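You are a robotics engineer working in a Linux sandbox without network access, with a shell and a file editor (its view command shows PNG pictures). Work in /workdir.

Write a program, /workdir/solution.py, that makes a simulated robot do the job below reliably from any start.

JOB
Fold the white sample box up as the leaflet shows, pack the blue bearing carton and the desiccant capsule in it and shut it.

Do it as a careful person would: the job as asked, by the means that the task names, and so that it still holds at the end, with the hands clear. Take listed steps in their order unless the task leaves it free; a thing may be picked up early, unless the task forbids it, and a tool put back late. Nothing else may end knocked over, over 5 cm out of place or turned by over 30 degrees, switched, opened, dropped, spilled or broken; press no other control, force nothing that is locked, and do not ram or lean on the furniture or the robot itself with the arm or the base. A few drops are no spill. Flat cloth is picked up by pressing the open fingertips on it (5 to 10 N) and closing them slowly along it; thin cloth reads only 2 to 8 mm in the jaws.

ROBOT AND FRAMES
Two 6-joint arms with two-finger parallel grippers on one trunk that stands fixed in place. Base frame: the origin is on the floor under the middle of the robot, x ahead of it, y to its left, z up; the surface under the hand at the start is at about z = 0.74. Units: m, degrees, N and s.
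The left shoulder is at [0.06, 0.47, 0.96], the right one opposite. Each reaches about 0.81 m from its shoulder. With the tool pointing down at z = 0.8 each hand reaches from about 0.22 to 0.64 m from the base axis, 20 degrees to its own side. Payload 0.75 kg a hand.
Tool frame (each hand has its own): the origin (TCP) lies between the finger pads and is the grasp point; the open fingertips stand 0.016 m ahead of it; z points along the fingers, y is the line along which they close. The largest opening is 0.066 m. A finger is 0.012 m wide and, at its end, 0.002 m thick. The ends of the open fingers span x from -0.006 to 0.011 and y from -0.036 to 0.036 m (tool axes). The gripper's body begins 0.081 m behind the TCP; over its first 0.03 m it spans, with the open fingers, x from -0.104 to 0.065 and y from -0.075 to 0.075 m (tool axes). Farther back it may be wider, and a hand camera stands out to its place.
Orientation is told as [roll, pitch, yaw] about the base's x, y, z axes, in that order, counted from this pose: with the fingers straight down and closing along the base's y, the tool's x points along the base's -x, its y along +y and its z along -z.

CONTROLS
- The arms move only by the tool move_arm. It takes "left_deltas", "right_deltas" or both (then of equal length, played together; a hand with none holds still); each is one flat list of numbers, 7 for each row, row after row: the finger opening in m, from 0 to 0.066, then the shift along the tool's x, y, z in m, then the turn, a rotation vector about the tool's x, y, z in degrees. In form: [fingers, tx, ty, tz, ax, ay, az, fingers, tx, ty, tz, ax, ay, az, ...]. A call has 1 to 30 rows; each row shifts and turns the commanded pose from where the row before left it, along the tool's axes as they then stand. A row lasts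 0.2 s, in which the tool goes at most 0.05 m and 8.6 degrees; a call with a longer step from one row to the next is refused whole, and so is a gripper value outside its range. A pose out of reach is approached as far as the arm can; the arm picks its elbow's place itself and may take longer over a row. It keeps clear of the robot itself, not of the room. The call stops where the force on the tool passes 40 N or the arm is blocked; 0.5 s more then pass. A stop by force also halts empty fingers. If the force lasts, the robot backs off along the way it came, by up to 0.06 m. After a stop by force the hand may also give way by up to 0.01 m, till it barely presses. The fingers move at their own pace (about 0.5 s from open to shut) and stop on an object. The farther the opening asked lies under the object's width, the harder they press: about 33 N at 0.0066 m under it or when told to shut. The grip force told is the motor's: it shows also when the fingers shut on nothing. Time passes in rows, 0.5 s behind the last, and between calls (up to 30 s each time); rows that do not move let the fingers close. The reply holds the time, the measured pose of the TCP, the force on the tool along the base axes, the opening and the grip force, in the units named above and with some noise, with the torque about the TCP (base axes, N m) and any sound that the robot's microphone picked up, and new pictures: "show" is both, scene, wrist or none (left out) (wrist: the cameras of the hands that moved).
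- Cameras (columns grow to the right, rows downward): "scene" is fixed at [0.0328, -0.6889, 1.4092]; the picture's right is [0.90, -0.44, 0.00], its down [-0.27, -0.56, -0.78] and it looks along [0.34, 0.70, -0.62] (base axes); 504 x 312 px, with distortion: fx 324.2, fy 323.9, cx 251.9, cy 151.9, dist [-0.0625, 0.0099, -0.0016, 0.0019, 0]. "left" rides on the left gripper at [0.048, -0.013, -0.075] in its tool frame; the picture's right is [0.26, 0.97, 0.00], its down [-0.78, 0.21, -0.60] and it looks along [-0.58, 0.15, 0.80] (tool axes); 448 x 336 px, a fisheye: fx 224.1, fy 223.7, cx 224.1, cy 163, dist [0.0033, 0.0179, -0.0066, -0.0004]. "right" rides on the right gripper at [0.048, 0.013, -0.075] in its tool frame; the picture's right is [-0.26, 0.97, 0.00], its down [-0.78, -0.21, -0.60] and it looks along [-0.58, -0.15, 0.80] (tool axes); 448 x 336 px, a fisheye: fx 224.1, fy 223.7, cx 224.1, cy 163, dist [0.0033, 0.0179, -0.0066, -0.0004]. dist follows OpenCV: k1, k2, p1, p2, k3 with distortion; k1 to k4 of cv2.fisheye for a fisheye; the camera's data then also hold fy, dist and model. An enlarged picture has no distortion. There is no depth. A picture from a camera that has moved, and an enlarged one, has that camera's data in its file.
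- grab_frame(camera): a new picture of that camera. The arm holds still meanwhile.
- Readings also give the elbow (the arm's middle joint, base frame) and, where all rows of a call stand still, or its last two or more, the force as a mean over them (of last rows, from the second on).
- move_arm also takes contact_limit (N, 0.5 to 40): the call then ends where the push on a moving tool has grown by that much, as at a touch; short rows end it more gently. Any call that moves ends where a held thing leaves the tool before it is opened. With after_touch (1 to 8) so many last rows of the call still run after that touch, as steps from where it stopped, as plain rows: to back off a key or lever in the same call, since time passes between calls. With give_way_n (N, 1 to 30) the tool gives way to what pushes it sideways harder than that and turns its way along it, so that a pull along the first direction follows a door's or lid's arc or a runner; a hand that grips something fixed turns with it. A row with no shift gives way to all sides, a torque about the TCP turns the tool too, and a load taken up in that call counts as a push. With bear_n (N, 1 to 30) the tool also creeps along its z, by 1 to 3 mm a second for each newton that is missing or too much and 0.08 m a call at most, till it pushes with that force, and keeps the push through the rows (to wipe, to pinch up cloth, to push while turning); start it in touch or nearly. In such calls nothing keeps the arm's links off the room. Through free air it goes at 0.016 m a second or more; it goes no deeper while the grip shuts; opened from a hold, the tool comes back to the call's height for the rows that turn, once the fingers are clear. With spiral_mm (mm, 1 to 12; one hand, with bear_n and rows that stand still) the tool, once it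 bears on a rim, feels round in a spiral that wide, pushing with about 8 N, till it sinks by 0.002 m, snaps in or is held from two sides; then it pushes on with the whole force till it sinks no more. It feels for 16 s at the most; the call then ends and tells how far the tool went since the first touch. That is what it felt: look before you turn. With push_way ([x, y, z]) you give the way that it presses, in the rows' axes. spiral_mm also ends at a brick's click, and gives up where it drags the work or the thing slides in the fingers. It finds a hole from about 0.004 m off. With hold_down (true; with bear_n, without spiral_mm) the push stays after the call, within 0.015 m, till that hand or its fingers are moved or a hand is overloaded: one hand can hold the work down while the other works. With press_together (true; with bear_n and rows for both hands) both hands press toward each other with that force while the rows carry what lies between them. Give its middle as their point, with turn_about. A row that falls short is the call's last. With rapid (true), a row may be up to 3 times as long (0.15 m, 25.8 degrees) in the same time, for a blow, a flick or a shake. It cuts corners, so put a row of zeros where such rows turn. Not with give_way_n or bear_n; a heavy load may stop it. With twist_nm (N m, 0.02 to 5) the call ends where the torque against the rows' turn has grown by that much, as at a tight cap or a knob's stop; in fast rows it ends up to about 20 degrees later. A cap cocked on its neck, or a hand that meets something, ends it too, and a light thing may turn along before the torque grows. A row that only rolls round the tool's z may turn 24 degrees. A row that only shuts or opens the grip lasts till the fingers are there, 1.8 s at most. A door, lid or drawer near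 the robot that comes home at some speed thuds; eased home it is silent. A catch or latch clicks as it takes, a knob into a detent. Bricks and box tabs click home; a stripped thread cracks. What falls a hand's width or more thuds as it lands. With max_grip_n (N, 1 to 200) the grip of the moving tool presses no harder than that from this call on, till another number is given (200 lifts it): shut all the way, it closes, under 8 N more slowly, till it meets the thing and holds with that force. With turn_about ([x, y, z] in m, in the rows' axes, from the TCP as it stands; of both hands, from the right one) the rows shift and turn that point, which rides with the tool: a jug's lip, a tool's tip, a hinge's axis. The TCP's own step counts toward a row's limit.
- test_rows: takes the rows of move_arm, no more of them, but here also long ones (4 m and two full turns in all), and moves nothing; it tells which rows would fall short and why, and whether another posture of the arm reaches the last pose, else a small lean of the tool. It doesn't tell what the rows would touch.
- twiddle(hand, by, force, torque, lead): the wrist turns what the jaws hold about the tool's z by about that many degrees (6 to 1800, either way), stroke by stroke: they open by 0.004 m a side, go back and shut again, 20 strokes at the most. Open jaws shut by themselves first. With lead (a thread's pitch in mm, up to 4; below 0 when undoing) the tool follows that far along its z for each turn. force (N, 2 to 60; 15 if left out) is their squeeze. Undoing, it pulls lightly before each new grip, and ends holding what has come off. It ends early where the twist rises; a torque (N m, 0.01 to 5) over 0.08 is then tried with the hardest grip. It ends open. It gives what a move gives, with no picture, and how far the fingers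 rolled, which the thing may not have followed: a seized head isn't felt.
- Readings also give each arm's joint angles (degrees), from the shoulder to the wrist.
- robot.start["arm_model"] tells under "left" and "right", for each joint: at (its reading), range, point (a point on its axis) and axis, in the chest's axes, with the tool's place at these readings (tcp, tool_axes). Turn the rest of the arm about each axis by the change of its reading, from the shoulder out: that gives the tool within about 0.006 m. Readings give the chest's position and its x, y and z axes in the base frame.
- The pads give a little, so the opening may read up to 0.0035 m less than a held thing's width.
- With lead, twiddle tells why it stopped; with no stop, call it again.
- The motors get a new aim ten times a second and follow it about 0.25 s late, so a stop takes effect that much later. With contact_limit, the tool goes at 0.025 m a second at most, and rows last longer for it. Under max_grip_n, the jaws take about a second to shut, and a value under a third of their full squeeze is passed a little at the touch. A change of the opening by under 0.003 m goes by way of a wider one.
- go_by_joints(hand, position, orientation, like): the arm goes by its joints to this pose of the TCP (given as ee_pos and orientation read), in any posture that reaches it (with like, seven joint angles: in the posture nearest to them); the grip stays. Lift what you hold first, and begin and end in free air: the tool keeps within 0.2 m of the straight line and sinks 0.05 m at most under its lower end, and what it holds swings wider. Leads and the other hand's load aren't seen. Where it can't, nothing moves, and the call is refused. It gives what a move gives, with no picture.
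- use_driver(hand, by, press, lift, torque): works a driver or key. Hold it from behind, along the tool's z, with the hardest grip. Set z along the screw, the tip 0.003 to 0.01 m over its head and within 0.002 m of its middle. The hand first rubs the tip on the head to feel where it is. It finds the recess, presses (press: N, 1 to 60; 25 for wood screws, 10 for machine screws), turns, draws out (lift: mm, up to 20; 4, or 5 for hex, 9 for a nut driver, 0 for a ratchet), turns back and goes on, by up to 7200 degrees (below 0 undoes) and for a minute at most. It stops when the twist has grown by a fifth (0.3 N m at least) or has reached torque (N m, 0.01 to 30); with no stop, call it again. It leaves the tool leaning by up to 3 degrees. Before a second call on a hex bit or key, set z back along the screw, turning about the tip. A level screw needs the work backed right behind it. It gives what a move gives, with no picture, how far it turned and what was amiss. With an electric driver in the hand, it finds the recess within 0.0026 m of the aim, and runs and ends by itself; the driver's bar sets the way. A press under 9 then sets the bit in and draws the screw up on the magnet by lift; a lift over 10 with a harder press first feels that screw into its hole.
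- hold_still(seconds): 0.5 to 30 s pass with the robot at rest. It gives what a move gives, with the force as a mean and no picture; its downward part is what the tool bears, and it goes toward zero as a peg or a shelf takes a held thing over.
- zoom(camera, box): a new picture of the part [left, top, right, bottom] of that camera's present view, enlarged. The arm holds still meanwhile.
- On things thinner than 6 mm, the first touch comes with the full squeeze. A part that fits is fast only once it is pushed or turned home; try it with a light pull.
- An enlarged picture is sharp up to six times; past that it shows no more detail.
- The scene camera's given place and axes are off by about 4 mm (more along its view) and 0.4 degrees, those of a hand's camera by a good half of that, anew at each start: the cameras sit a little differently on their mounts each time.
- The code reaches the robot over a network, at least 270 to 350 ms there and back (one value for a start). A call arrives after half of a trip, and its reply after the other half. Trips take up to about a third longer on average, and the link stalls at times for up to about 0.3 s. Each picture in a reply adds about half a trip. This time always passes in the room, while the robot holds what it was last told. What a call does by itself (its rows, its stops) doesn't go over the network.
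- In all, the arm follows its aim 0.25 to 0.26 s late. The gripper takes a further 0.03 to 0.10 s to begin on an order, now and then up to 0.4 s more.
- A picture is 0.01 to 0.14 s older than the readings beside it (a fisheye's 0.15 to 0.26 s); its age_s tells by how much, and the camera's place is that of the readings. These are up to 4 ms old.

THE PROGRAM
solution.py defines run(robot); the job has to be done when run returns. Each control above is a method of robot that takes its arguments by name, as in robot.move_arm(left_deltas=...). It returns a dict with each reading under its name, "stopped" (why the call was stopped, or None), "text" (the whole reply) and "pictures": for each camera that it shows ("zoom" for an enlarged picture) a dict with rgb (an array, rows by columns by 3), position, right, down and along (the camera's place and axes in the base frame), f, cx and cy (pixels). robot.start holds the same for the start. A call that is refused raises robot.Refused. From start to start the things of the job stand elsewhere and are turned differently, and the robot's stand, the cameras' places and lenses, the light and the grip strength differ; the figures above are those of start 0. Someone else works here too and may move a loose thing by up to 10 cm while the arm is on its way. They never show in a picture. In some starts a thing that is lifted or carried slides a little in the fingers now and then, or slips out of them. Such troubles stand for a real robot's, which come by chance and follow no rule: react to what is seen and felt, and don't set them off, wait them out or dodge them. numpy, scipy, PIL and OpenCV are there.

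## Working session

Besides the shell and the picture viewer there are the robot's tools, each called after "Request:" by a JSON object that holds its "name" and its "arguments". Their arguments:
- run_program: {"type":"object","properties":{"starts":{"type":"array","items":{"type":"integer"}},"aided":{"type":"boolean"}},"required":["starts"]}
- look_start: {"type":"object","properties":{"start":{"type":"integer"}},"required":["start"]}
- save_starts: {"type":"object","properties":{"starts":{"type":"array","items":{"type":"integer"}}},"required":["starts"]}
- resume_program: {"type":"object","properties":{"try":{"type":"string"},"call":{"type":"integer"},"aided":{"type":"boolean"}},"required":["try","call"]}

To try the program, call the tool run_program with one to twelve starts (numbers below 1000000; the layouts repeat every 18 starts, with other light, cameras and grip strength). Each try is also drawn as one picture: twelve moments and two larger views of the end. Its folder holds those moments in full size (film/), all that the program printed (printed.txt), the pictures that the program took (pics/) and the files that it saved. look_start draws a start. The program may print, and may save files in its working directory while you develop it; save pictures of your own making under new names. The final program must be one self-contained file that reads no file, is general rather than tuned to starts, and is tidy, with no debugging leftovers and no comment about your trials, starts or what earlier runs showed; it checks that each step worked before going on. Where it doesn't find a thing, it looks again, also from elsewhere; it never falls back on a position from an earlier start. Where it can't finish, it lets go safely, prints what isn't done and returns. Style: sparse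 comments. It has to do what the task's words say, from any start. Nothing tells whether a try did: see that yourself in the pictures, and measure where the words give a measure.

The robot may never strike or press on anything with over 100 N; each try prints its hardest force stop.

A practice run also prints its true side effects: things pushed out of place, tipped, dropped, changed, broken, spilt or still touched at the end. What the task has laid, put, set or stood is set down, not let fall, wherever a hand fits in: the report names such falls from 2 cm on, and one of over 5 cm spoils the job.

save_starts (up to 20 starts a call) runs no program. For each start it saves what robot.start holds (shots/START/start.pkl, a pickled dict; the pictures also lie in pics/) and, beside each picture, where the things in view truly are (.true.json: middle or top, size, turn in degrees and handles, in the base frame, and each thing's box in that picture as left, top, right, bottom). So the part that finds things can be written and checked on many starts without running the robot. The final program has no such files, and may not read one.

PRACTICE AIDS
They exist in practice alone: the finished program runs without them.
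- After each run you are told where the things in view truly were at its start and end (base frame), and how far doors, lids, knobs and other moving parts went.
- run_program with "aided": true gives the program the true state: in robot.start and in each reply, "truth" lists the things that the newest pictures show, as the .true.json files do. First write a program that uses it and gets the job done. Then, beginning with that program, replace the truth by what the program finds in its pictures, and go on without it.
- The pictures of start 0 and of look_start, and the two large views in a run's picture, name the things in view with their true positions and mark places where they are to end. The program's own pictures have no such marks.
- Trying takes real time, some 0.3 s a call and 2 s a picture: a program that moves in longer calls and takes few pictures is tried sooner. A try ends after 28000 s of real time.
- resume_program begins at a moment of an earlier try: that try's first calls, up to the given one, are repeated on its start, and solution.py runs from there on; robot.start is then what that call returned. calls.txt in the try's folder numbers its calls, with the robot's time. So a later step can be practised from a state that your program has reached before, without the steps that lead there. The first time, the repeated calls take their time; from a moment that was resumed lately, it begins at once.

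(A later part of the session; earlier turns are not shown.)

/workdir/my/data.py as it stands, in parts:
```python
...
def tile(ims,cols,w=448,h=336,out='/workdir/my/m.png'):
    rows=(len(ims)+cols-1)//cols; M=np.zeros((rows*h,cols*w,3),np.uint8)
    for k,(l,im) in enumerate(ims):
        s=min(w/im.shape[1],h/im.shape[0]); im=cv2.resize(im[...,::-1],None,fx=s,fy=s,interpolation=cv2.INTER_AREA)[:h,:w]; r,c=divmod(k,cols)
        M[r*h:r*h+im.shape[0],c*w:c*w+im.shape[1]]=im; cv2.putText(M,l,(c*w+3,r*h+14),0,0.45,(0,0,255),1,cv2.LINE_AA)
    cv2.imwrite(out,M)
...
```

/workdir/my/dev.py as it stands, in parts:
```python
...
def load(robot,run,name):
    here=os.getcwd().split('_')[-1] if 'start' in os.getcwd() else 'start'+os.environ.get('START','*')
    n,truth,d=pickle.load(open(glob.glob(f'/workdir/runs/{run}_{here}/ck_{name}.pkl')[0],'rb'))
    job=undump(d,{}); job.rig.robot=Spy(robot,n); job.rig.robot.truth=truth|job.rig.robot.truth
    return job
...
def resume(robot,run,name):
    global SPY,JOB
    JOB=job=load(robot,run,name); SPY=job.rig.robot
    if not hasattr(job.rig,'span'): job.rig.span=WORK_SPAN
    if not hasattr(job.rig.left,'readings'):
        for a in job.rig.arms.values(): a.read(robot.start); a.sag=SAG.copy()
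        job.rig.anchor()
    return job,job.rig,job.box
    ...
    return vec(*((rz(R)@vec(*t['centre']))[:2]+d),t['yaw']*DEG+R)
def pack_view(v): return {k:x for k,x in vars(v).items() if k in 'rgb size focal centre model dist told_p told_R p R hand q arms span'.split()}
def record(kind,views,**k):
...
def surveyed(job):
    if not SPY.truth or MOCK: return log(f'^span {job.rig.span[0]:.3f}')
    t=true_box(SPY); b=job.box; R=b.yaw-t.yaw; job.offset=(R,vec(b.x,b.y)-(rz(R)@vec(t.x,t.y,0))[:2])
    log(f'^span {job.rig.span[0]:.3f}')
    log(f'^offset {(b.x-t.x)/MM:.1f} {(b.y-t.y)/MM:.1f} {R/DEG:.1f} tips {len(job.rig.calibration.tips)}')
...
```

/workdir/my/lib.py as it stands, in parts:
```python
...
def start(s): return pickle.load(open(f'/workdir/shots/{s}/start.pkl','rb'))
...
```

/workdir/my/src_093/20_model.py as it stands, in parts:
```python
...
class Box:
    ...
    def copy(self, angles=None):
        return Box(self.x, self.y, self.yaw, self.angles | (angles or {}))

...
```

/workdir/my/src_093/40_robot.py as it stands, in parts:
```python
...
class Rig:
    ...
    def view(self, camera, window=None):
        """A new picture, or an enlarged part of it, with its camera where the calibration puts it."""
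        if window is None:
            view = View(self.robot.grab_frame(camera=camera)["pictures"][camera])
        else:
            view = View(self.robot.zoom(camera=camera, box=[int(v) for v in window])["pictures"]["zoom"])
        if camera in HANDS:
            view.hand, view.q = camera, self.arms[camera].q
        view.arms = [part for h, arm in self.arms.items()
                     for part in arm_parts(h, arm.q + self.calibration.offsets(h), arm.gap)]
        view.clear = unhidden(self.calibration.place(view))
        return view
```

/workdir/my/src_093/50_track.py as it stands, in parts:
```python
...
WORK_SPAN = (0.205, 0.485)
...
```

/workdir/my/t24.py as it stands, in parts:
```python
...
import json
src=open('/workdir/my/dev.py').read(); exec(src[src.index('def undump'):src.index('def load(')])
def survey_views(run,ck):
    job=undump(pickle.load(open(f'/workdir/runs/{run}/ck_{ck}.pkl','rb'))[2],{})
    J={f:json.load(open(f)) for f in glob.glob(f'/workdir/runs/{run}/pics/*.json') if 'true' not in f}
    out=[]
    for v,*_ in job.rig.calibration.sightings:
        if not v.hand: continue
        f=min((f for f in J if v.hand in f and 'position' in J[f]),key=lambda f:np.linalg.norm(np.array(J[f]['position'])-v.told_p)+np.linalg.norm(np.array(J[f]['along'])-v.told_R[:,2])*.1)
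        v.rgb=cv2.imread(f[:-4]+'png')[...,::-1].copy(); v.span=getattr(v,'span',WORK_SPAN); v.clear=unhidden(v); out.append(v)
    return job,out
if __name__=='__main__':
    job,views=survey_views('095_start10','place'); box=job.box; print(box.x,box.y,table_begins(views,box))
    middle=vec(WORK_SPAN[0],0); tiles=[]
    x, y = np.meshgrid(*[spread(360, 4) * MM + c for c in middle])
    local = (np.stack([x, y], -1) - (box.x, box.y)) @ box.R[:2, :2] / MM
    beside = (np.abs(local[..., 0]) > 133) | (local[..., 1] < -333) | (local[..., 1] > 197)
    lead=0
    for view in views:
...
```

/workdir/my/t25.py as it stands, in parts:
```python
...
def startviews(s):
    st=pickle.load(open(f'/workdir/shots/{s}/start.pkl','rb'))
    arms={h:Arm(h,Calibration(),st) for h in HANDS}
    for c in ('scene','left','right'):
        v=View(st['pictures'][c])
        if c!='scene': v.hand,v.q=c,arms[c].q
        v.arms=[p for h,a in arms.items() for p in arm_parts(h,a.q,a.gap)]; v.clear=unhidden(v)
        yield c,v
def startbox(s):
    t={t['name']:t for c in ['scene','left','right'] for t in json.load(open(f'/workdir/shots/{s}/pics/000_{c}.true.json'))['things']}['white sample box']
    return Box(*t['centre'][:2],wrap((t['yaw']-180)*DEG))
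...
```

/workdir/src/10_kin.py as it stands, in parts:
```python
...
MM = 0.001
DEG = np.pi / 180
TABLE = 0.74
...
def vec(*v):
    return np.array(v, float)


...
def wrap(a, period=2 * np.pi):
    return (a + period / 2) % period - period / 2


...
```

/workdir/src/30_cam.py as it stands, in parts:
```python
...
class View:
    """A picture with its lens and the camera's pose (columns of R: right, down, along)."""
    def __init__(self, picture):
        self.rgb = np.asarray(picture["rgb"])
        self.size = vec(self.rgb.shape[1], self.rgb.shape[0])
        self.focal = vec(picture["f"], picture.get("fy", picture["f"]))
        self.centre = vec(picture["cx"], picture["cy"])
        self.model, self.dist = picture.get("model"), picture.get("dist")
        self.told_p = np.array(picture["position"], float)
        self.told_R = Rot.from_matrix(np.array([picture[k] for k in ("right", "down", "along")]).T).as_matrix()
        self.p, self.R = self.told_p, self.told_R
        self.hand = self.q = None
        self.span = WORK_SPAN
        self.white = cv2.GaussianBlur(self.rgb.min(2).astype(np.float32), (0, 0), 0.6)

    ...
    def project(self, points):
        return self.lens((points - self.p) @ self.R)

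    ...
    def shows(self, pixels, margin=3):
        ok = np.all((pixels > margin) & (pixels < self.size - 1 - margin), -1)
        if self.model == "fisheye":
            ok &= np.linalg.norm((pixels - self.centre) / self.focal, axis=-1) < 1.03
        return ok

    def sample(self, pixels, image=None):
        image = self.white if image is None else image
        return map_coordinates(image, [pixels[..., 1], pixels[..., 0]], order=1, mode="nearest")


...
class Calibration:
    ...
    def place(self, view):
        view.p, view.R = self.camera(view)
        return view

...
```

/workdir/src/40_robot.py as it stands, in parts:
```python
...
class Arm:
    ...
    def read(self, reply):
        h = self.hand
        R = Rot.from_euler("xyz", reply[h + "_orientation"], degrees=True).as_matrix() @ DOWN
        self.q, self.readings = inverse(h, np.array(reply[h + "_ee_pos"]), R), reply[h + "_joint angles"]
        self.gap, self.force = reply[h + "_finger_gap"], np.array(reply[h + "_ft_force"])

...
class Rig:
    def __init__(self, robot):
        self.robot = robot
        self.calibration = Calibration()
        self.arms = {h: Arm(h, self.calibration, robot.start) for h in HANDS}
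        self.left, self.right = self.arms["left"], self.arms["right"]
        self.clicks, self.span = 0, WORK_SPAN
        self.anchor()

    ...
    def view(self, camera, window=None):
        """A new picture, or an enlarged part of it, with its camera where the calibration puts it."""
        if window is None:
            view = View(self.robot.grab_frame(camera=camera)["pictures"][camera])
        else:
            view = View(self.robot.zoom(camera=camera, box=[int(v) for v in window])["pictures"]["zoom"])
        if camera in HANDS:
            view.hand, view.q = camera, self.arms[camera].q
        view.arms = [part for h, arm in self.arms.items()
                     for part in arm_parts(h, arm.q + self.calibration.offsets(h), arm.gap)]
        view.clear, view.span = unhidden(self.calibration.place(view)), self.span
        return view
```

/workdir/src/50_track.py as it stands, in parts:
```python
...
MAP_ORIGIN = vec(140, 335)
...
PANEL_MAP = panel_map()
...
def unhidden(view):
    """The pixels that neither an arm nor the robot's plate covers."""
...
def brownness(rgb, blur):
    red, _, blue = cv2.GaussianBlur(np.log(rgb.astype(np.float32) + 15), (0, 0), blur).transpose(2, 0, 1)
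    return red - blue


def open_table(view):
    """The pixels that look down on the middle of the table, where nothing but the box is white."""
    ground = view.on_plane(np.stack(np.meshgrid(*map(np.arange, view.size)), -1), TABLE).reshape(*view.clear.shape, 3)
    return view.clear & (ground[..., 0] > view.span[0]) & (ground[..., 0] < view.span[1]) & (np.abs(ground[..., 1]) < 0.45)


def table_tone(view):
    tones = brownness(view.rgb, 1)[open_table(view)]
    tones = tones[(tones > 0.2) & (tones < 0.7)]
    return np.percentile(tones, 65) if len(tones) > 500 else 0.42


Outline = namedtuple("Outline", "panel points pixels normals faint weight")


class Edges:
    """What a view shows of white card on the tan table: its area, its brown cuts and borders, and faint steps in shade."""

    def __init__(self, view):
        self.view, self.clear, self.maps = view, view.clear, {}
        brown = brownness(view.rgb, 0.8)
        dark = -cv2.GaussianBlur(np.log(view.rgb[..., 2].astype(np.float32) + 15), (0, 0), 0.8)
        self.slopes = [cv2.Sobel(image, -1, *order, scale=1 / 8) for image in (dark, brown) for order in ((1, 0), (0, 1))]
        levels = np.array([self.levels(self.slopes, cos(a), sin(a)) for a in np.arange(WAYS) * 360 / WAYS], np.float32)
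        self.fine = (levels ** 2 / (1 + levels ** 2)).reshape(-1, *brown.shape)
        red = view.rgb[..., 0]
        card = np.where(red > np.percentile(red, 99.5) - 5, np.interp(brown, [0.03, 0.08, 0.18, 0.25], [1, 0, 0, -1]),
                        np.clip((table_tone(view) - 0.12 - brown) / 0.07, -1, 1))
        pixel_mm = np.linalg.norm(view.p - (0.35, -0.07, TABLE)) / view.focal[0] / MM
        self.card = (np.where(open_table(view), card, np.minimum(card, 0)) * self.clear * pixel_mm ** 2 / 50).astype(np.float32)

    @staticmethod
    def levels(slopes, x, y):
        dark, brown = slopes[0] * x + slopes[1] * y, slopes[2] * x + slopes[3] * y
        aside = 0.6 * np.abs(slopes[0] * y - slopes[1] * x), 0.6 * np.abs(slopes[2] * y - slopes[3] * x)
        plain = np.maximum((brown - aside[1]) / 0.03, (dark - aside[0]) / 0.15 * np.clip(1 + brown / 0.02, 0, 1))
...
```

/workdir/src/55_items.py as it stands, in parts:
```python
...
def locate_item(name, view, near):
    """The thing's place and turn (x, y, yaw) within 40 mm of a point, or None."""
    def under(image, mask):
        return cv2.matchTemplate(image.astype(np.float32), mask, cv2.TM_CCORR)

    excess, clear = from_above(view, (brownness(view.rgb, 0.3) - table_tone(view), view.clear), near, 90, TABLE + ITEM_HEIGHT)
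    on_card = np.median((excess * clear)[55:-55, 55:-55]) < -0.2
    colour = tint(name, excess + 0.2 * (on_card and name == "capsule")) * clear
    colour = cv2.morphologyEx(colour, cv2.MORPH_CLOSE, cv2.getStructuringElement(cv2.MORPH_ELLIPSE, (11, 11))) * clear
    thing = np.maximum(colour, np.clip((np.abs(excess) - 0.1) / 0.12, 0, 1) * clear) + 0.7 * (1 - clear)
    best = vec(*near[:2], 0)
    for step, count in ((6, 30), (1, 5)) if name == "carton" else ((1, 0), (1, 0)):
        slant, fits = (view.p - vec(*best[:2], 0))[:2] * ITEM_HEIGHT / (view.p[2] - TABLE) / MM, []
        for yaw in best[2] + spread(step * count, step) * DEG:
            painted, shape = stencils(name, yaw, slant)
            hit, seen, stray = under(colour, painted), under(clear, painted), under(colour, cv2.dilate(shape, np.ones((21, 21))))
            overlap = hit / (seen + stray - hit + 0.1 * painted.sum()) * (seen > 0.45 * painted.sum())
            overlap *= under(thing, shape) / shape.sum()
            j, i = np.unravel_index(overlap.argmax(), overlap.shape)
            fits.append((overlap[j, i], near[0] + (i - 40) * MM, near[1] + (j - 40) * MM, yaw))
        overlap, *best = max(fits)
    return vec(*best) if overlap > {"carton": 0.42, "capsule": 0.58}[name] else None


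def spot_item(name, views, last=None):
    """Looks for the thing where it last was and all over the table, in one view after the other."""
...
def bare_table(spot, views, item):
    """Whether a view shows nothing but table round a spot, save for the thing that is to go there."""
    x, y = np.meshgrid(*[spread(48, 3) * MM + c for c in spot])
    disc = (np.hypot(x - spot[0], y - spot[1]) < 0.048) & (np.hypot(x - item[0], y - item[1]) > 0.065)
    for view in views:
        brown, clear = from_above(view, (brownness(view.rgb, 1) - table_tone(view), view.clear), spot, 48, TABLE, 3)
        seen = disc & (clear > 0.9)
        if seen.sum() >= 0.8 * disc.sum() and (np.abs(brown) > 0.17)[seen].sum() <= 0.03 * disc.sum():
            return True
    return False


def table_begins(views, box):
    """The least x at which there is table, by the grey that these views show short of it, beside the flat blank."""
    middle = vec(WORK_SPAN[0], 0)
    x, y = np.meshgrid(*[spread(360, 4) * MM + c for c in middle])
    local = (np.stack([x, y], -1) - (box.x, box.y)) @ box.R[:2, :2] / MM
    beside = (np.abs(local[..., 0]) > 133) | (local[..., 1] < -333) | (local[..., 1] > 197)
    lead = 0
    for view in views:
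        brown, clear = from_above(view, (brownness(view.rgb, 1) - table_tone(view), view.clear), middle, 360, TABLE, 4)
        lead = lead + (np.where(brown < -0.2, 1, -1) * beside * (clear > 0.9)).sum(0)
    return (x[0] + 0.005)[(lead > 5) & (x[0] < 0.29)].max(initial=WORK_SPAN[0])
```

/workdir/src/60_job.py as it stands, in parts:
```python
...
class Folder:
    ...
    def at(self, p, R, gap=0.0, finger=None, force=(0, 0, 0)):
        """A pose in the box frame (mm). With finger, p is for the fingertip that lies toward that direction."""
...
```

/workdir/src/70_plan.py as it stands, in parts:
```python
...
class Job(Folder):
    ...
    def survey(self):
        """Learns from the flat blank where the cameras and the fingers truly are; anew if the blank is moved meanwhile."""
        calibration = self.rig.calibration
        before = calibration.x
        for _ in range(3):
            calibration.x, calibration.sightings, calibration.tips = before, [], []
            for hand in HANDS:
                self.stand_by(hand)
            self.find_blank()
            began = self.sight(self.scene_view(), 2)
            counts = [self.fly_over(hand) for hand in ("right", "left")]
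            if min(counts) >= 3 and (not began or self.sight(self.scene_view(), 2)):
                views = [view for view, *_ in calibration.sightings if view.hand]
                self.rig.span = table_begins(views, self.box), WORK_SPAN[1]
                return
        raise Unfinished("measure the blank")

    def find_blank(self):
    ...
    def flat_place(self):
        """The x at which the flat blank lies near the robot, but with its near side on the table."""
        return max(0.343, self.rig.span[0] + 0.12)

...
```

```bash
cd /workdir && cat my/t11.py; python3 my/brief.py 3 | cut -c1-400
```

```text
exec(open('/workdir/my/data.py').read())
for d in looks(*sys.argv[1:],kind='spot'):
    out=[]
    for n in ITEM_WIDTH:
        t=d['items'][n]; r=[spot_item(n,[v],t+vec(.004,-.003,0)) for v in d['views']]
        out.append(n+f' {t[:2]} '+' '.join('None' if x is None else f'{np.linalg.norm((x-t)[:2])/MM:.0f}' for x in r))
    print(name(d),' | '.join(out))
== 095_start10 survey 33 clear 47 place 94
   repeats: {'slide the box into place': 2, 'crease the near side': 6} | worst 1 mm, q>=0.4
   offset 3.3.. 11 | offset 4.3.. 12 | 112:U | 124:U | 136:U | 148:U | 160:U | 172:U
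   - - - - - - - - - - END 
== 095_start2 survey 31 clear 55 place 117 sides 193 front_ears 222 front 255 rolled 275 back_ears 290 back 306 lid 370 packed 404 shut 421
   repeats: {'slide the box into place': 7, 'lift the front edge': 2, 'fold the far wing in': 2} | worst 2 mm, q>=0.32
   13^sight False | offset 6.2.. 10 | offset 2.9.. 12 | 164:fFE:15
   far=85 near=86 F=26 T=56 I=7 B=23 L=12? Fl=52 fW=87? nW=90 END T=91 I=89 B=88 L=94 Fl=85 fW=88 nW=90
== 095_start14 survey 33 clear 57 place 152 sides 266 front_ears 295 front 321 rolled 345 back_ears 360 back 376 lid 422 packed 456 shut 473
   repeats: {'slide the box into place': 11, 'crease the near side': 2} | worst 2 mm, q>=0.29
   offset -6... 12 | offset -6... 12 | 326:U | 343:nFE:10
   far=83 near=83 F=26 T=44 I=24 B=18 L=8? Fl=54 fW=93? nW=92 END T=89 I=90 B=87 L=93 Fl=87 fW=92 nW=91
```

```bash
cd /workdir && python3 - <<'E'
def sub(f,a,b):
    s=open(f).read(); assert s.count(a)==1,(f,a,s.count(a)); open(f,'w').write(s.replace(a,b))
s=open('src/55_items.py').read(); open('src/55_items.py','w').write(s[:s.index('\n\ndef table_begins')])
sub('src/30_cam.py',"        self.span = WORK_SPAN\n","        self.span, self.tone = WORK_SPAN, None\n")
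sub('src/40_robot.py',"self.clicks, self.span = 0, WORK_SPAN","self.clicks, self.span, self.tones = 0, WORK_SPAN, {}")
sub('src/40_robot.py',"        view.clear, view.span = unhidden(self.calibration.place(view)), self.span\n",
"        view.clear = unhidden(self.calibration.place(view))\n        view.span, view.tone = self.span, self.tones.get(view.hand)\n")
sub('src/50_track.py','''def table_tone(view):
    tones = brownness(view.rgb, 1)[open_table(view)]
    tones = tones[(tones > 0.2) & (tones < 0.7)]
    return np.percentile(tones, 65) if len(tones) > 500 else 0.42
''','''def table_tone(view):
    """How brown the table looks in a view, going by what is known of its camera's colour cast."""
    tones, usual = brownness(view.rgb, 1)[open_table(view)], view.tone
    if usual is None:
        usual = np.percentile(tones, 85) if len(tones) > 500 else 0.35
    tones = tones[(tones > usual - 0.11) & (tones < usual + 0.2)]
    return np.percentile(tones, 65) if len(tones) > 500 else usual


def beside_blank(view, box):
    """The x and the tone of the points at the table's height that a view shows round the flat blank."""
    points = np.stack(np.meshgrid(np.arange(0.18, 0.48, 0.004), np.arange(-0.36, 0.36, 0.004), TABLE), -1).reshape(-1, 3)
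    x, y, _ = ((points - box.at(0, 0, 0)) @ box.R / MM).T
    pixels, unglared = view.project(points), (view.clear & (view.rgb.max(2) < 245)).astype(np.float32)
    seen = view.shows(pixels) & (view.sample(pixels, unglared) > 0.9) & ((np.abs(x) > 133) | (y < -333) | (y > 197))
    return np.c_[points[seen, 0], view.sample(pixels[seen], brownness(view.rgb, 1))]


def read_table(views, box):
    """From views of the flat blank: the table's tone in each camera, and the span of x over which there is table."""
    tones, edges = {}, np.arange(WORK_SPAN[0], 0.27, 0.002)
    votes = np.zeros(len(edges))
    for hand in {view.hand for view in views}:
        x, brown = np.vstack([beside_blank(view, box) for view in views if view.hand == hand]).T
        if (x > 0.27).sum() > 200:
            tones[hand] = np.median(brown[x > 0.27])
            votes += (x < edges[:, None] - 0.004) @ np.where(brown < tones[hand] - 0.15, 1, -1) * (hand is not None)
    return tones, (edges[votes.argmax()], WORK_SPAN[1])
''')
sub('src/50_track.py','''        card = np.where(red > np.percentile(red, 99.5) - 5, np.interp(brown, [0.03, 0.08, 0.18, 0.25], [1, 0, 0, -1]),
                        np.clip((table_tone(view) - 0.12 - brown) / 0.07, -1, 1))
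''','''        most = np.where(red > np.percentile(red, 99.5) - 5, np.interp(brown, [0.03, 0.08], [1, 0]), 1)
        card = np.clip((table_tone(view) - 0.12 - brown) / 0.07, -1, most)
''')
sub('src/70_plan.py',"""                views = [view for view, *_ in calibration.sightings if view.hand]
                self.rig.span = table_begins(views, self.box), WORK_SPAN[1]
""","""                self.rig.tones, self.rig.span = read_table([view for view, *_ in calibration.sightings], self.box)
""")
sub('src/70_plan.py',"return max(0.343, self.rig.span[0] + 0.12)","return np.clip(self.rig.span[0] + 0.12, 0.343, 0.372)")
sub('my/dev.py',"R hand q arms span'","R hand q arms span tone'")
sub('my/dev.py',"job.rig.span=WORK_SPAN\n","job.rig.span=WORK_SPAN\n    if not hasattr(job.rig,'tones'): job.rig.tones={}\n")
s=open('my/dev.py').read().replace("^span {job.rig.span[0]:.3f}","^span {job.rig.span[0]:.3f} {[round(float(t),2) for t in job.rig.tones.values()]}"); open('my/dev.py','w').write(s)
s=open('my/t24.py').read(); s=s[:s.index("if __name__")].replace("        if not v.hand: continue\n","").replace("if v.hand in f and","if (v.hand or 'zoom') in f and").replace("v.span=getattr(v,'span',WORK_SPAN);","v.span=WORK_SPAN; v.tone=None;")
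s=s.replace("np.linalg.norm(np.array(J[f]['along'])-v.told_R[:,2])*.1)","np.linalg.norm(np.array(J[f]['along'])-v.told_R[:,2])*.1+abs(J[f]['f']-v.focal[0])+abs(J[f]['cx']-v.centre[0]))")
s+='''if __name__=='__main__':
    for r in ['095_start10','095_start2','095_start14','094_start0','094_start1','093_start3','093_start6','089_start4','089_start13','077_start11']:
        for ck in ('survey','place'):
            try: job,views=survey_views(r,ck)
            except Exception as e: print(r,ck,repr(e)); continue
            t,sp=read_table(views,job.box); print(r,ck,{k:round(float(x),2) for k,x in t.items()},round(sp[0],3),len(views))
'''
open('my/t24.py','w').write(s)
E
OMP_NUM_THREADS=1 python3 my/t24.py
```

```text
095_start10 survey {None: 0.2, 'left': 0.22, 'right': 0.13} 0.249 14
095_start10 place {None: 0.2, 'left': 0.22, 'right': 0.13} 0.245 14
095_start2 survey {None: 0.33, 'left': 0.27, 'right': 0.33} 0.249 12
095_start2 place {None: 0.09, 'left': 0.27, 'right': 0.32} 0.249 14
095_start14 survey {None: 0.3, 'left': 0.34, 'right': 0.38} 0.241 14
095_start14 place {None: 0.3, 'left': 0.34, 'right': 0.38} 0.241 14
094_start0 survey {None: 0.37, 'left': 0.29, 'right': 0.37} 0.205 14
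094_start0 place {'left': 0.28, 'right': 0.37} 0.205 14
094_start1 survey {'left': 0.3, 'right': 0.27} 0.205 14
094_start1 place {'left': 0.31, 'right': 0.26} 0.205 13
093_start3 survey {None: 0.4, 'left': 0.44, 'right': 0.49} 0.205 14
093_start3 place {None: 0.4, 'left': 0.44, 'right': 0.49} 0.205 14
093_start6 survey {None: 0.4, 'left': 0.45, 'right': 0.47} 0.205 14
093_start6 place {None: 0.38, 'left': 0.46, 'right': 0.47} 0.205 13
089_start4 survey {None: 0.41, 'left': 0.34, 'right': 0.4} 0.205 13
089_start4 place {None: 0.37, 'left': 0.33, 'right': 0.38} 0.205 14
089_start13 survey {None: 0.37, 'left': 0.37, 'right': 0.33} 0.205 13
089_start13 place {'left': 0.36, 'right': 0.32} 0.205 14
077_start11 survey {None: 0.4, 'left': 0.4, 'right': 0.36} 0.205 13
077_start11 place {None: 0.4, 'left': 0.37, 'right': 0.34} 0.205 13
```

```bash
cd /workdir && cat > my/t26.py <<'E'
__name__='x'; exec(open('/workdir/my/t24.py').read())
ims=[]
for r,ck in (('095_start2','place'),('094_start1','place'),('094_start0','place')):
  job,views=survey_views(r,ck)
  for v in views:
    if v.hand is None:
        s=beside_blank(v,job.box); print(r,len(s),(s[:,0]>.27).sum(),np.percentile(s[:,1],[10,50,90]) if len(s) else '')
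        ims.append((r,(v.rgb*(0.5+0.5*v.clear[...,None])).astype(np.uint8)))
tile(ims,3,504,312)
E
python3 my/t26.py
```

```text
095_start2 2428 202 [-0.04  0.25  0.48]
095_start2 2359 201 [-0.04  0.08  0.47]
094_start1 688 72 [0.06 0.35 0.38]
094_start1 709 90 [0.05 0.35 0.38]
094_start0 32 0 [0.38 0.38 0.39]
094_start0 33 0 [0.36 0.37 0.39]
```

View /workdir/my/m.png

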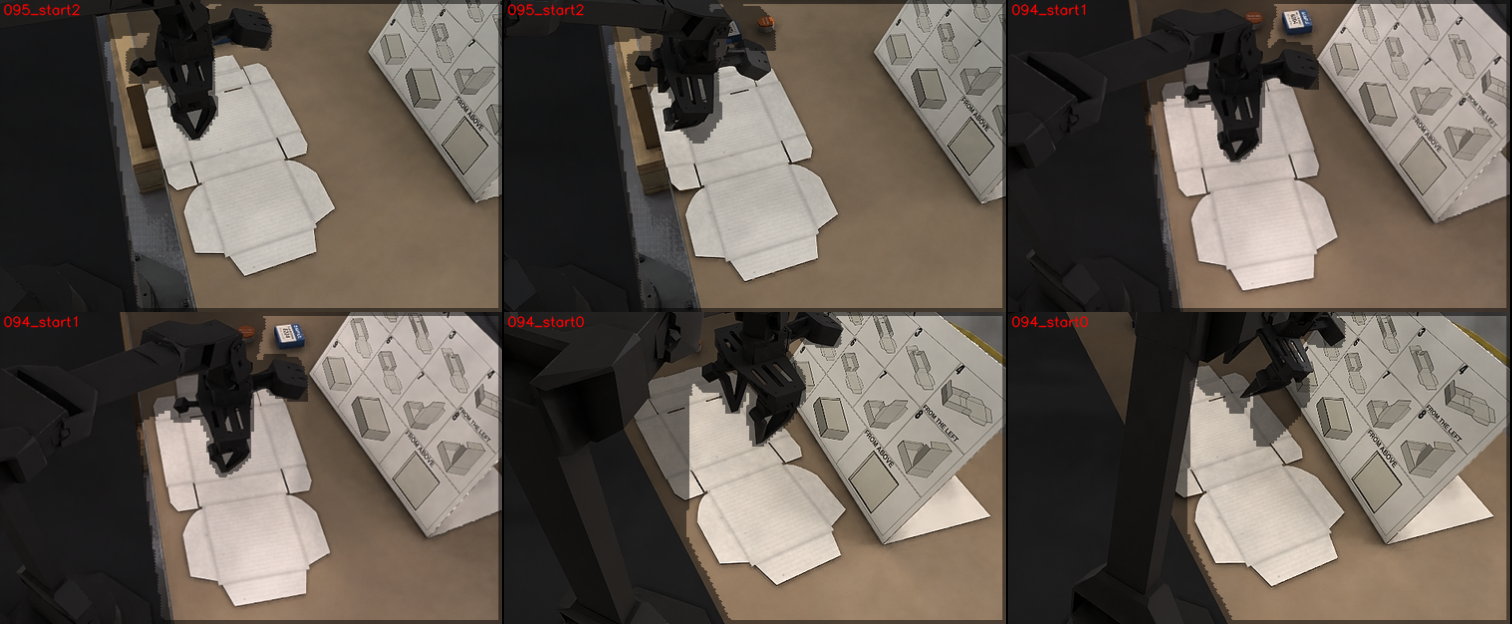

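```bash
cd /workdir && python3 - <<'E'
def sub(f,a,b):
    s=open(f).read(); assert s.count(a)==1,(f,a,s.count(a)); open(f,'w').write(s.replace(a,b))
sub('src/50_track.py','''np.arange(-0.36, 0.36, 0.004), TABLE), -1).reshape(-1, 3)
    x, y, _ = ((points - box.at(0, 0, 0)) @ box.R / MM).T
''','''np.arange(-0.45, 0.36, 0.004), TABLE), -1).reshape(-1, 3)
    x, y = (((points - box.at(0, 0, 0)) @ box.R / MM)[:, :2] + MAP_ORIGIN).T
    blank = map_coordinates(cv2.dilate((PANEL_MAP >= 0).astype(np.uint8), np.ones((17, 17))), [y, x], order=0)
''')
sub('src/50_track.py',"((np.abs(x) > 133) | (y < -333) | (y > 197))","(blank == 0)")
sub('src/50_track.py',"(x > 0.27).sum() > 200","(x > 0.27).sum() > 500")
sub('src/70_plan.py',"""                self.rig.tones, self.rig.span = read_table([view for view, *_ in calibration.sightings], self.box)
""","""                tones, self.rig.span = read_table([view for view, *_ in calibration.sightings], self.box)
                self.rig.tones.update(tones)
""")
sub('src/55_items.py',"[55:-55, 55:-55]) < -0.2","[55:-55, 55:-55]) < -0.15")
sub('src/55_items.py',"(np.abs(brown) > 0.17)","(np.abs(brown) > 0.15)")
E
OMP_NUM_THREADS=1 python3 my/t24.py
cat > my/t27.py <<'E'
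__name__='x'; exec(open('/workdir/my/t25.py').read())
S=sorted(map(int,os.listdir('shots')))[int(sys.argv[1])::2]
FULL={'carton':'blue bearing carton','capsule':'desiccant capsule'}
for s in S:
    b=startbox(s); out=''
    for c,v in startviews(s):
        T={t['name']:t for t in json.load(open(f'/workdir/shots/{s}/pics/000_{c}.true.json'))['things']}
        if c=='scene':
            f=find_blank(v); e=None if f is None else (np.hypot(f.x-b.x,f.y-b.y)/MM,wrap(f.yaw-b.yaw)/DEG)
            if e is None or e[0]>15 or abs(e[1])>3: out+=f' blank {e}'
        for n,full in FULL.items():
            r=spot_item(n,[v]); t=next((x for cc in ('scene','left','right') for x in json.load(open(f'/workdir/shots/{s}/pics/000_{cc}.true.json'))['things'] if x['name']==full),None)
            if t is None: 
                if r is not None: out+=f' {c}:{n} ghost?'
                continue
            p=vec(*t['centre']); u=v.project(p+vec(0,0,.01)+np.array([(x,y,0) for x in(-.018,0,.018) for y in(-.018,0,.018)])); vis=(v.shows(u)*v.sample(u,v.clear.astype(np.float32))).mean()
            if r is None and vis>.85: out+=f' {c}:{n} MISSED(T{table_tone(v):.2f})'
            elif r is not None and np.linalg.norm(r[:2]-p[:2])>(.035 if c!='scene' else .015): out+=f' {c}:{n} off {np.linalg.norm(r[:2]-p[:2])/MM:.0f}'
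    if out: print(s,out,flush=True)
E
(OMP_NUM_THREADS=1 timeout 550 python3 my/t27.py 0 > /tmp/a.txt 2>&1 & OMP_NUM_THREADS=1 timeout 550 python3 my/t27.py 1 > /tmp/b.txt 2>&1; wait); sort -n /tmp/a.txt /tmp/b.txt
```

```text
095_start10 survey {None: 0.2, 'left': 0.22, 'right': 0.13} 0.249 14
095_start10 place {None: 0.19, 'left': 0.22, 'right': 0.13} 0.249 14
095_start2 survey {None: 0.33, 'left': 0.27, 'right': 0.33} 0.253 12
095_start2 place {None: 0.33, 'left': 0.27, 'right': 0.32} 0.253 14
095_start14 survey {None: 0.3, 'left': 0.33, 'right': 0.37} 0.241 14
095_start14 place {None: 0.3, 'left': 0.33, 'right': 0.37} 0.241 14
094_start0 survey {None: 0.37, 'left': 0.28, 'right': 0.37} 0.205 14
094_start0 place {None: 0.36, 'left': 0.28, 'right': 0.37} 0.205 14
094_start1 survey {None: 0.35, 'left': 0.3, 'right': 0.26} 0.205 14
094_start1 place {None: 0.35, 'left': 0.3, 'right': 0.26} 0.205 13
093_start3 survey {None: 0.42, 'left': 0.43, 'right': 0.49} 0.205 14
093_start3 place {None: 0.41, 'left': 0.43, 'right': 0.49} 0.205 14
093_start6 survey {None: 0.39, 'left': 0.45, 'right': 0.47} 0.205 14
093_start6 place {None: 0.39, 'left': 0.46, 'right': 0.47} 0.205 13
089_start4 survey {None: 0.41, 'left': 0.34, 'right': 0.41} 0.205 13
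089_start4 place {None: 0.39, 'left': 0.34, 'right': 0.39} 0.205 14
089_start13 survey {None: 0.37, 'left': 0.37, 'right': 0.33} 0.205 13
089_start13 place {None: 0.36, 'left': 0.36, 'right': 0.32} 0.205 14
077_start11 survey {None: 0.4, 'left': 0.4, 'right': 0.36} 0.205 13
077_start11 place {None: 0.39, 'left': 0.38, 'right': 0.34} 0.205 13
4  scene:capsule off 361
5  scene:carton MISSED(T0.37)
6  scene:capsule off 317
7  scene:carton MISSED(T0.29)
11  right:capsule off 41
14  scene:capsule off 394
15  scene:capsule off 15
505  scene:carton MISSED(T0.32)
508  scene:carton MISSED(T0.35) scene:capsule off 22
510  scene:capsule off 16
511  scene:carton MISSED(T0.45) left:carton off 37 left:capsule off 43
512  scene:carton off 21 scene:capsule off 24 right:carton MISSED(T0.33)
513  right:capsule off 38
515  right:capsule off 47
517  scene:capsule MISSED(T0.35)
521  scene:carton MISSED(T0.40)
522  scene:carton MISSED(T0.34)
523  scene:capsule off 232
526  right:capsule off 44
528  scene:carton off 18 scene:capsule off 16
529  scene:carton MISSED(T0.31)
532  scene:carton MISSED(T0.23)
533  blank None scene:carton MISSED(T0.34)
534  blank None
536  scene:capsule off 21
540  blank None scene:carton MISSED(T0.32) scene:capsule MISSED(T0.32) right:capsule MISSED(T0.34)
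542  scene:capsule off 443
544  scene:capsule off 384 right:capsule off 46
549  scene:carton off 15 scene:capsule off 15 right:capsule off 39
552  blank (np.float64(15.299444961306472), np.float64(-0.20736870472441854)) scene:carton MISSED(T0.31)
554  scene:capsule off 17
556  blank (np.float64(16.423475539641814), np.float64(-0.3004098378013796)) scene:carton off 16
557  blank (np.float64(16.70394695079974), np.float64(0.33472672734048087)) scene:carton MISSED(T0.38)
558  scene:carton MISSED(T0.37)
```

```bash
cd /workdir && cat > my/t28.py <<'E'
__name__='x'; exec(open('/workdir/my/t25.py').read())
ims=[]
for s,cam,n in ((533,'scene',None),(534,'scene',None),(540,'scene',None),(540,'right','capsule'),(512,'right','carton'),(4,'scene','capsule'),(6,'scene','capsule'),(523,'scene','capsule'),(542,'scene','capsule')):
    v=dict(startviews(s))[cam]; im=v.rgb.copy()
    if n:
        r=spot_item(n,[v])
        if r is not None: cv2.circle(im,tuple(int(x) for x in v.project(vec(*r[:2],.76))),12,(255,0,0),1); print(s,r)
    ims.append((f'{s} {cam}',im))
tile(ims,3,504,336)
E
python3 my/t28.py
```

```text
4 [0.37 0.36 0.  ]
6 [0.33 0.46 0.  ]
523 [0.41 0.4  0.  ]
542 [0.23 0.37 0.  ]
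```

View /workdir/my/m.png

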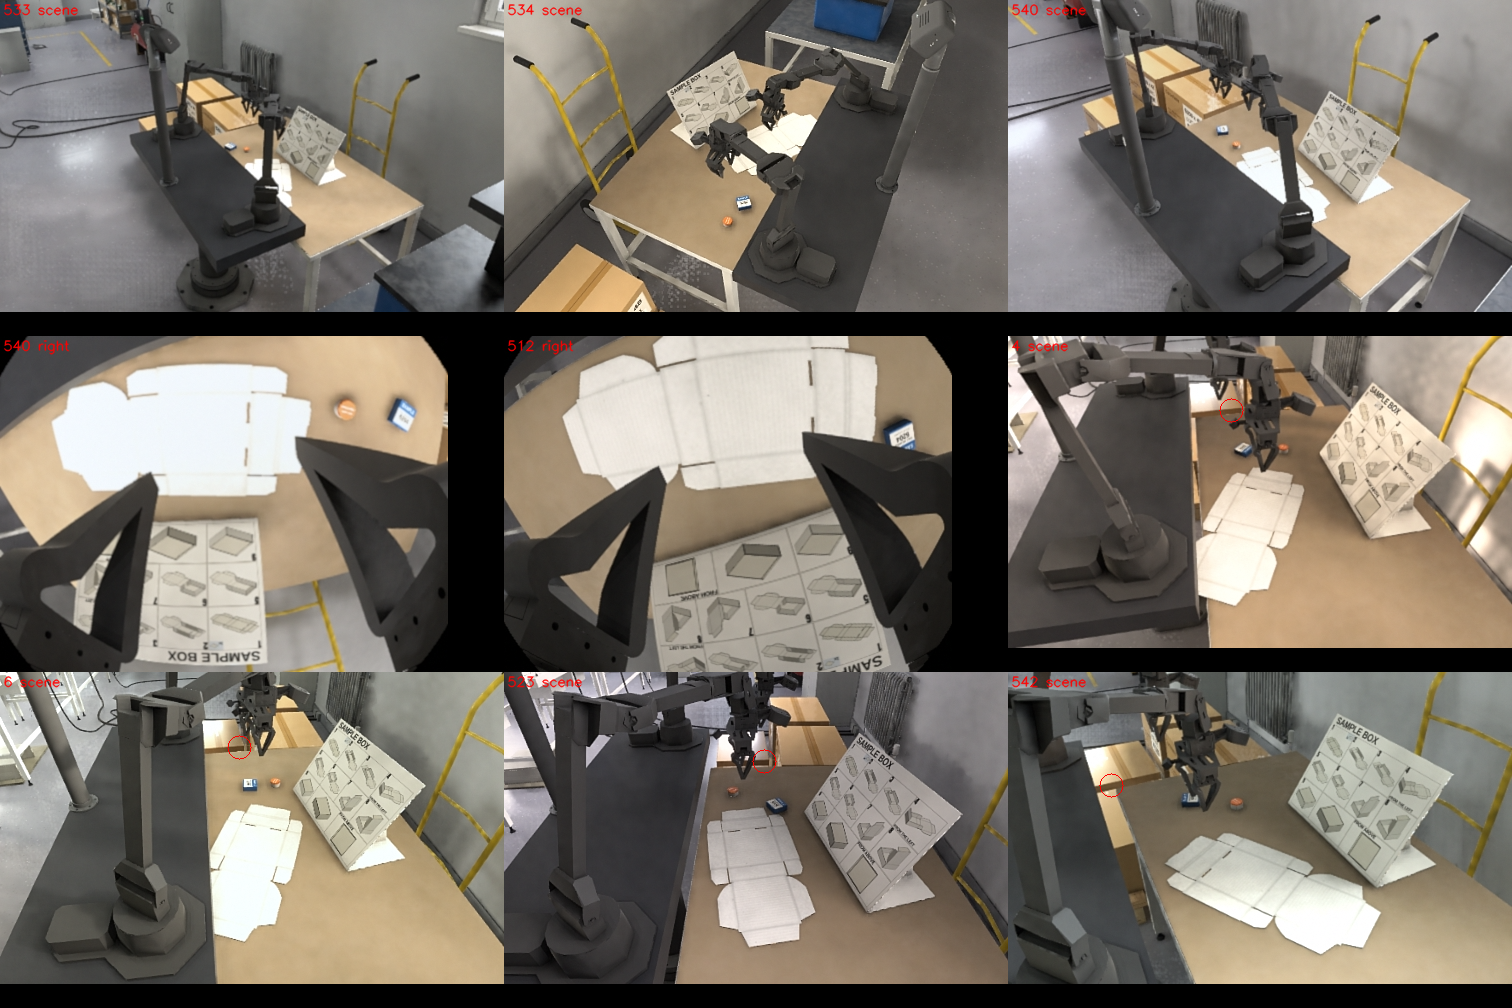

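```bash
cd /workdir && cat > my/t29.py <<'E'
__name__='x'; exec(open('/workdir/my/t25.py').read())
S=sorted(map(int,os.listdir('shots'))); out=[]; ims=[]
for s in S:
    v=View(pickle.load(open(f'/workdir/shots/{s}/start.pkl','rb'))['pictures']['scene'])
    d=np.linalg.norm(v.p-(.35,-.07,.74)); out.append(f'{s}:{v.p.round(1)} f{v.focal[0]:.0f} {d/v.focal[0]/MM:.1f}'.replace('  ',' ').replace('[ ','['))
    if s>=500: ims.append((str(s),v.rgb))
print('\n'.join(' | '.join(out[i:i+4]) for i in range(0,len(out),4)))
tile(ims,8,200,124)
E
python3 my/t29.py
```

```text
0:[0. -0.7 1.4] f324 3.0 | 1:[0.2 -0.9 1.7] f404 3.3 | 2:[0.2 -0.8 1.5] f363 3.0 | 3:[-0.1 0.5 1.5] f348 3.1
4:[0.2 -0.9 1.4] f315 3.5 | 5:[-0.1 0.4 1.3] f404 2.2 | 6:[0.2 -0.8 1.4] f309 3.3 | 7:[-0.1 0.4 1.4] f404 2.3
8:[-0.  0.3 1.6] f399 2.4 | 9:[-0.1 0.3 1.5] f404 2.3 | 10:[0.2 -0.6 1.6] f348 2.9 | 11:[0. 0.4 1.6] f348 3.0
12:[0.2 0.8 2. ] f404 3.7 | 13:[0.4 0.6 1.3] f378 2.4 | 14:[0.2 -0.8 1.4] f327 3.1 | 15:[0.1 0.9 1.7] f404 3.3
16:[0. 0.4 1.7] f309 3.6 | 17:[0.3 0.8 1.4] f369 2.9 | 500:[0. -0.8 1.4] f363 2.7 | 501:[0. 0.4 1.5] f404 2.5
502:[-0.2 -1.1 1.6] f404 3.6 | 503:[0. 1. 1.6] f404 3.5 | 504:[-0.2 -1.  1.5] f404 3.2 | 505:[-0.3 0.4 1.8] f404 3.3
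506:[-0.  0.7 1.7] f332 3.9 | 507:[0.1 -1.4 1.8] f404 4.2 | 508:[-0.3 0.6 1.5] f388 3.1 | 509:[0.2 -0.7 1.5] f315 3.2
510:[0.2 -0.9 1.3] f323 3.1 | 511:[0.1 -0.7 1.4] f304 3.2 | 512:[0.2 -1.  1.6] f404 3.2 | 513:[-0.1 0.2 1.6] f404 2.4
514:[0.1 -0.4 1.9] f404 3.0 | 515:[-0.4 0.6 1.6] f404 3.4 | 516:[-0. -0.6 1.5] f316 3.1 | 517:[-0.1 -0.7 1.9] f404 3.4
518:[0. -0.7 1.4] f379 2.6 | 519:[0.2 0.1 1.7] f322 3.1 | 520:[0.2 0.7 1.4] f404 2.6 | 521:[-0.4 -0.6 2.2] f404 4.3
522:[-0.2 -0.9 1.6] f404 3.3 | 523:[0.3 -0.8 1.4] f322 3.0 | 524:[0.1 -0.8 1.4] f404 2.6 | 525:[-0.2 0.5 1.5] f364 3.0
526:[-0.1 -1.1 1.6] f404 3.5 | 527:[-0.  0.2 1.6] f330 2.9 | 528:[0.1 -0.8 1.4] f360 2.8 | 529:[0.3 -0.7 1.5] f304 3.3
530:[-0. -1.  2.2] f404 4.3 | 531:[-0. -0.8 1.3] f389 2.5 | 532:[-0.6 -0.7 2. ] f404 4.2 | 533:[-0.7 -1.6 1.9] f404 5.5
534:[-0.2 1.1 2.1] f404 4.7 | 535:[0.3 0.4 1.6] f389 2.5 | 536:[0.2 -0.7 1.6] f333 3.1 | 537:[0.1 -0.6 1.5] f308 3.1
538:[0. 0.3 2.1] f392 3.8 | 539:[-0.  0.7 1.9] f404 3.5 | 540:[-0.6 -1.  1.8] f404 4.3 | 541:[-0.  0.3 1.6] f336 2.9
542:[0.2 -0.9 1.4] f402 2.6 | 543:[0.3 -0.7 1.5] f308 3.2 | 544:[0.1 -0.9 1.4] f358 3.0 | 545:[-0.2 0.3 1.9] f404 3.2
546:[0.2 -0.8 1.5] f299 3.4 | 547:[0.1 0.3 1.6] f392 2.5 | 548:[0.1 -0.9 1.8] f392 3.4 | 549:[0.2 -0.8 1.3] f316 3.1
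550:[0.2 -0.6 1.6] f348 2.9 | 551:[-0.1 0.5 1.5] f361 2.9 | 552:[-0.5 -0.4 1.8] f404 3.5 | 553:[0.1 -0.6 1.6] f316 3.3
554:[0.1 -0.8 1.3] f366 2.7 | 555:[0.2 0.3 1.7] f313 3.2 | 556:[-0.1 0.2 2.1] f404 3.7 | 557:[-0.5 -1.  1.8] f404 4.1
558:[-0.2 -0.8 1.7] f404 3.3 | 559:[-0.1 0.3 1.5] f350 2.8
```

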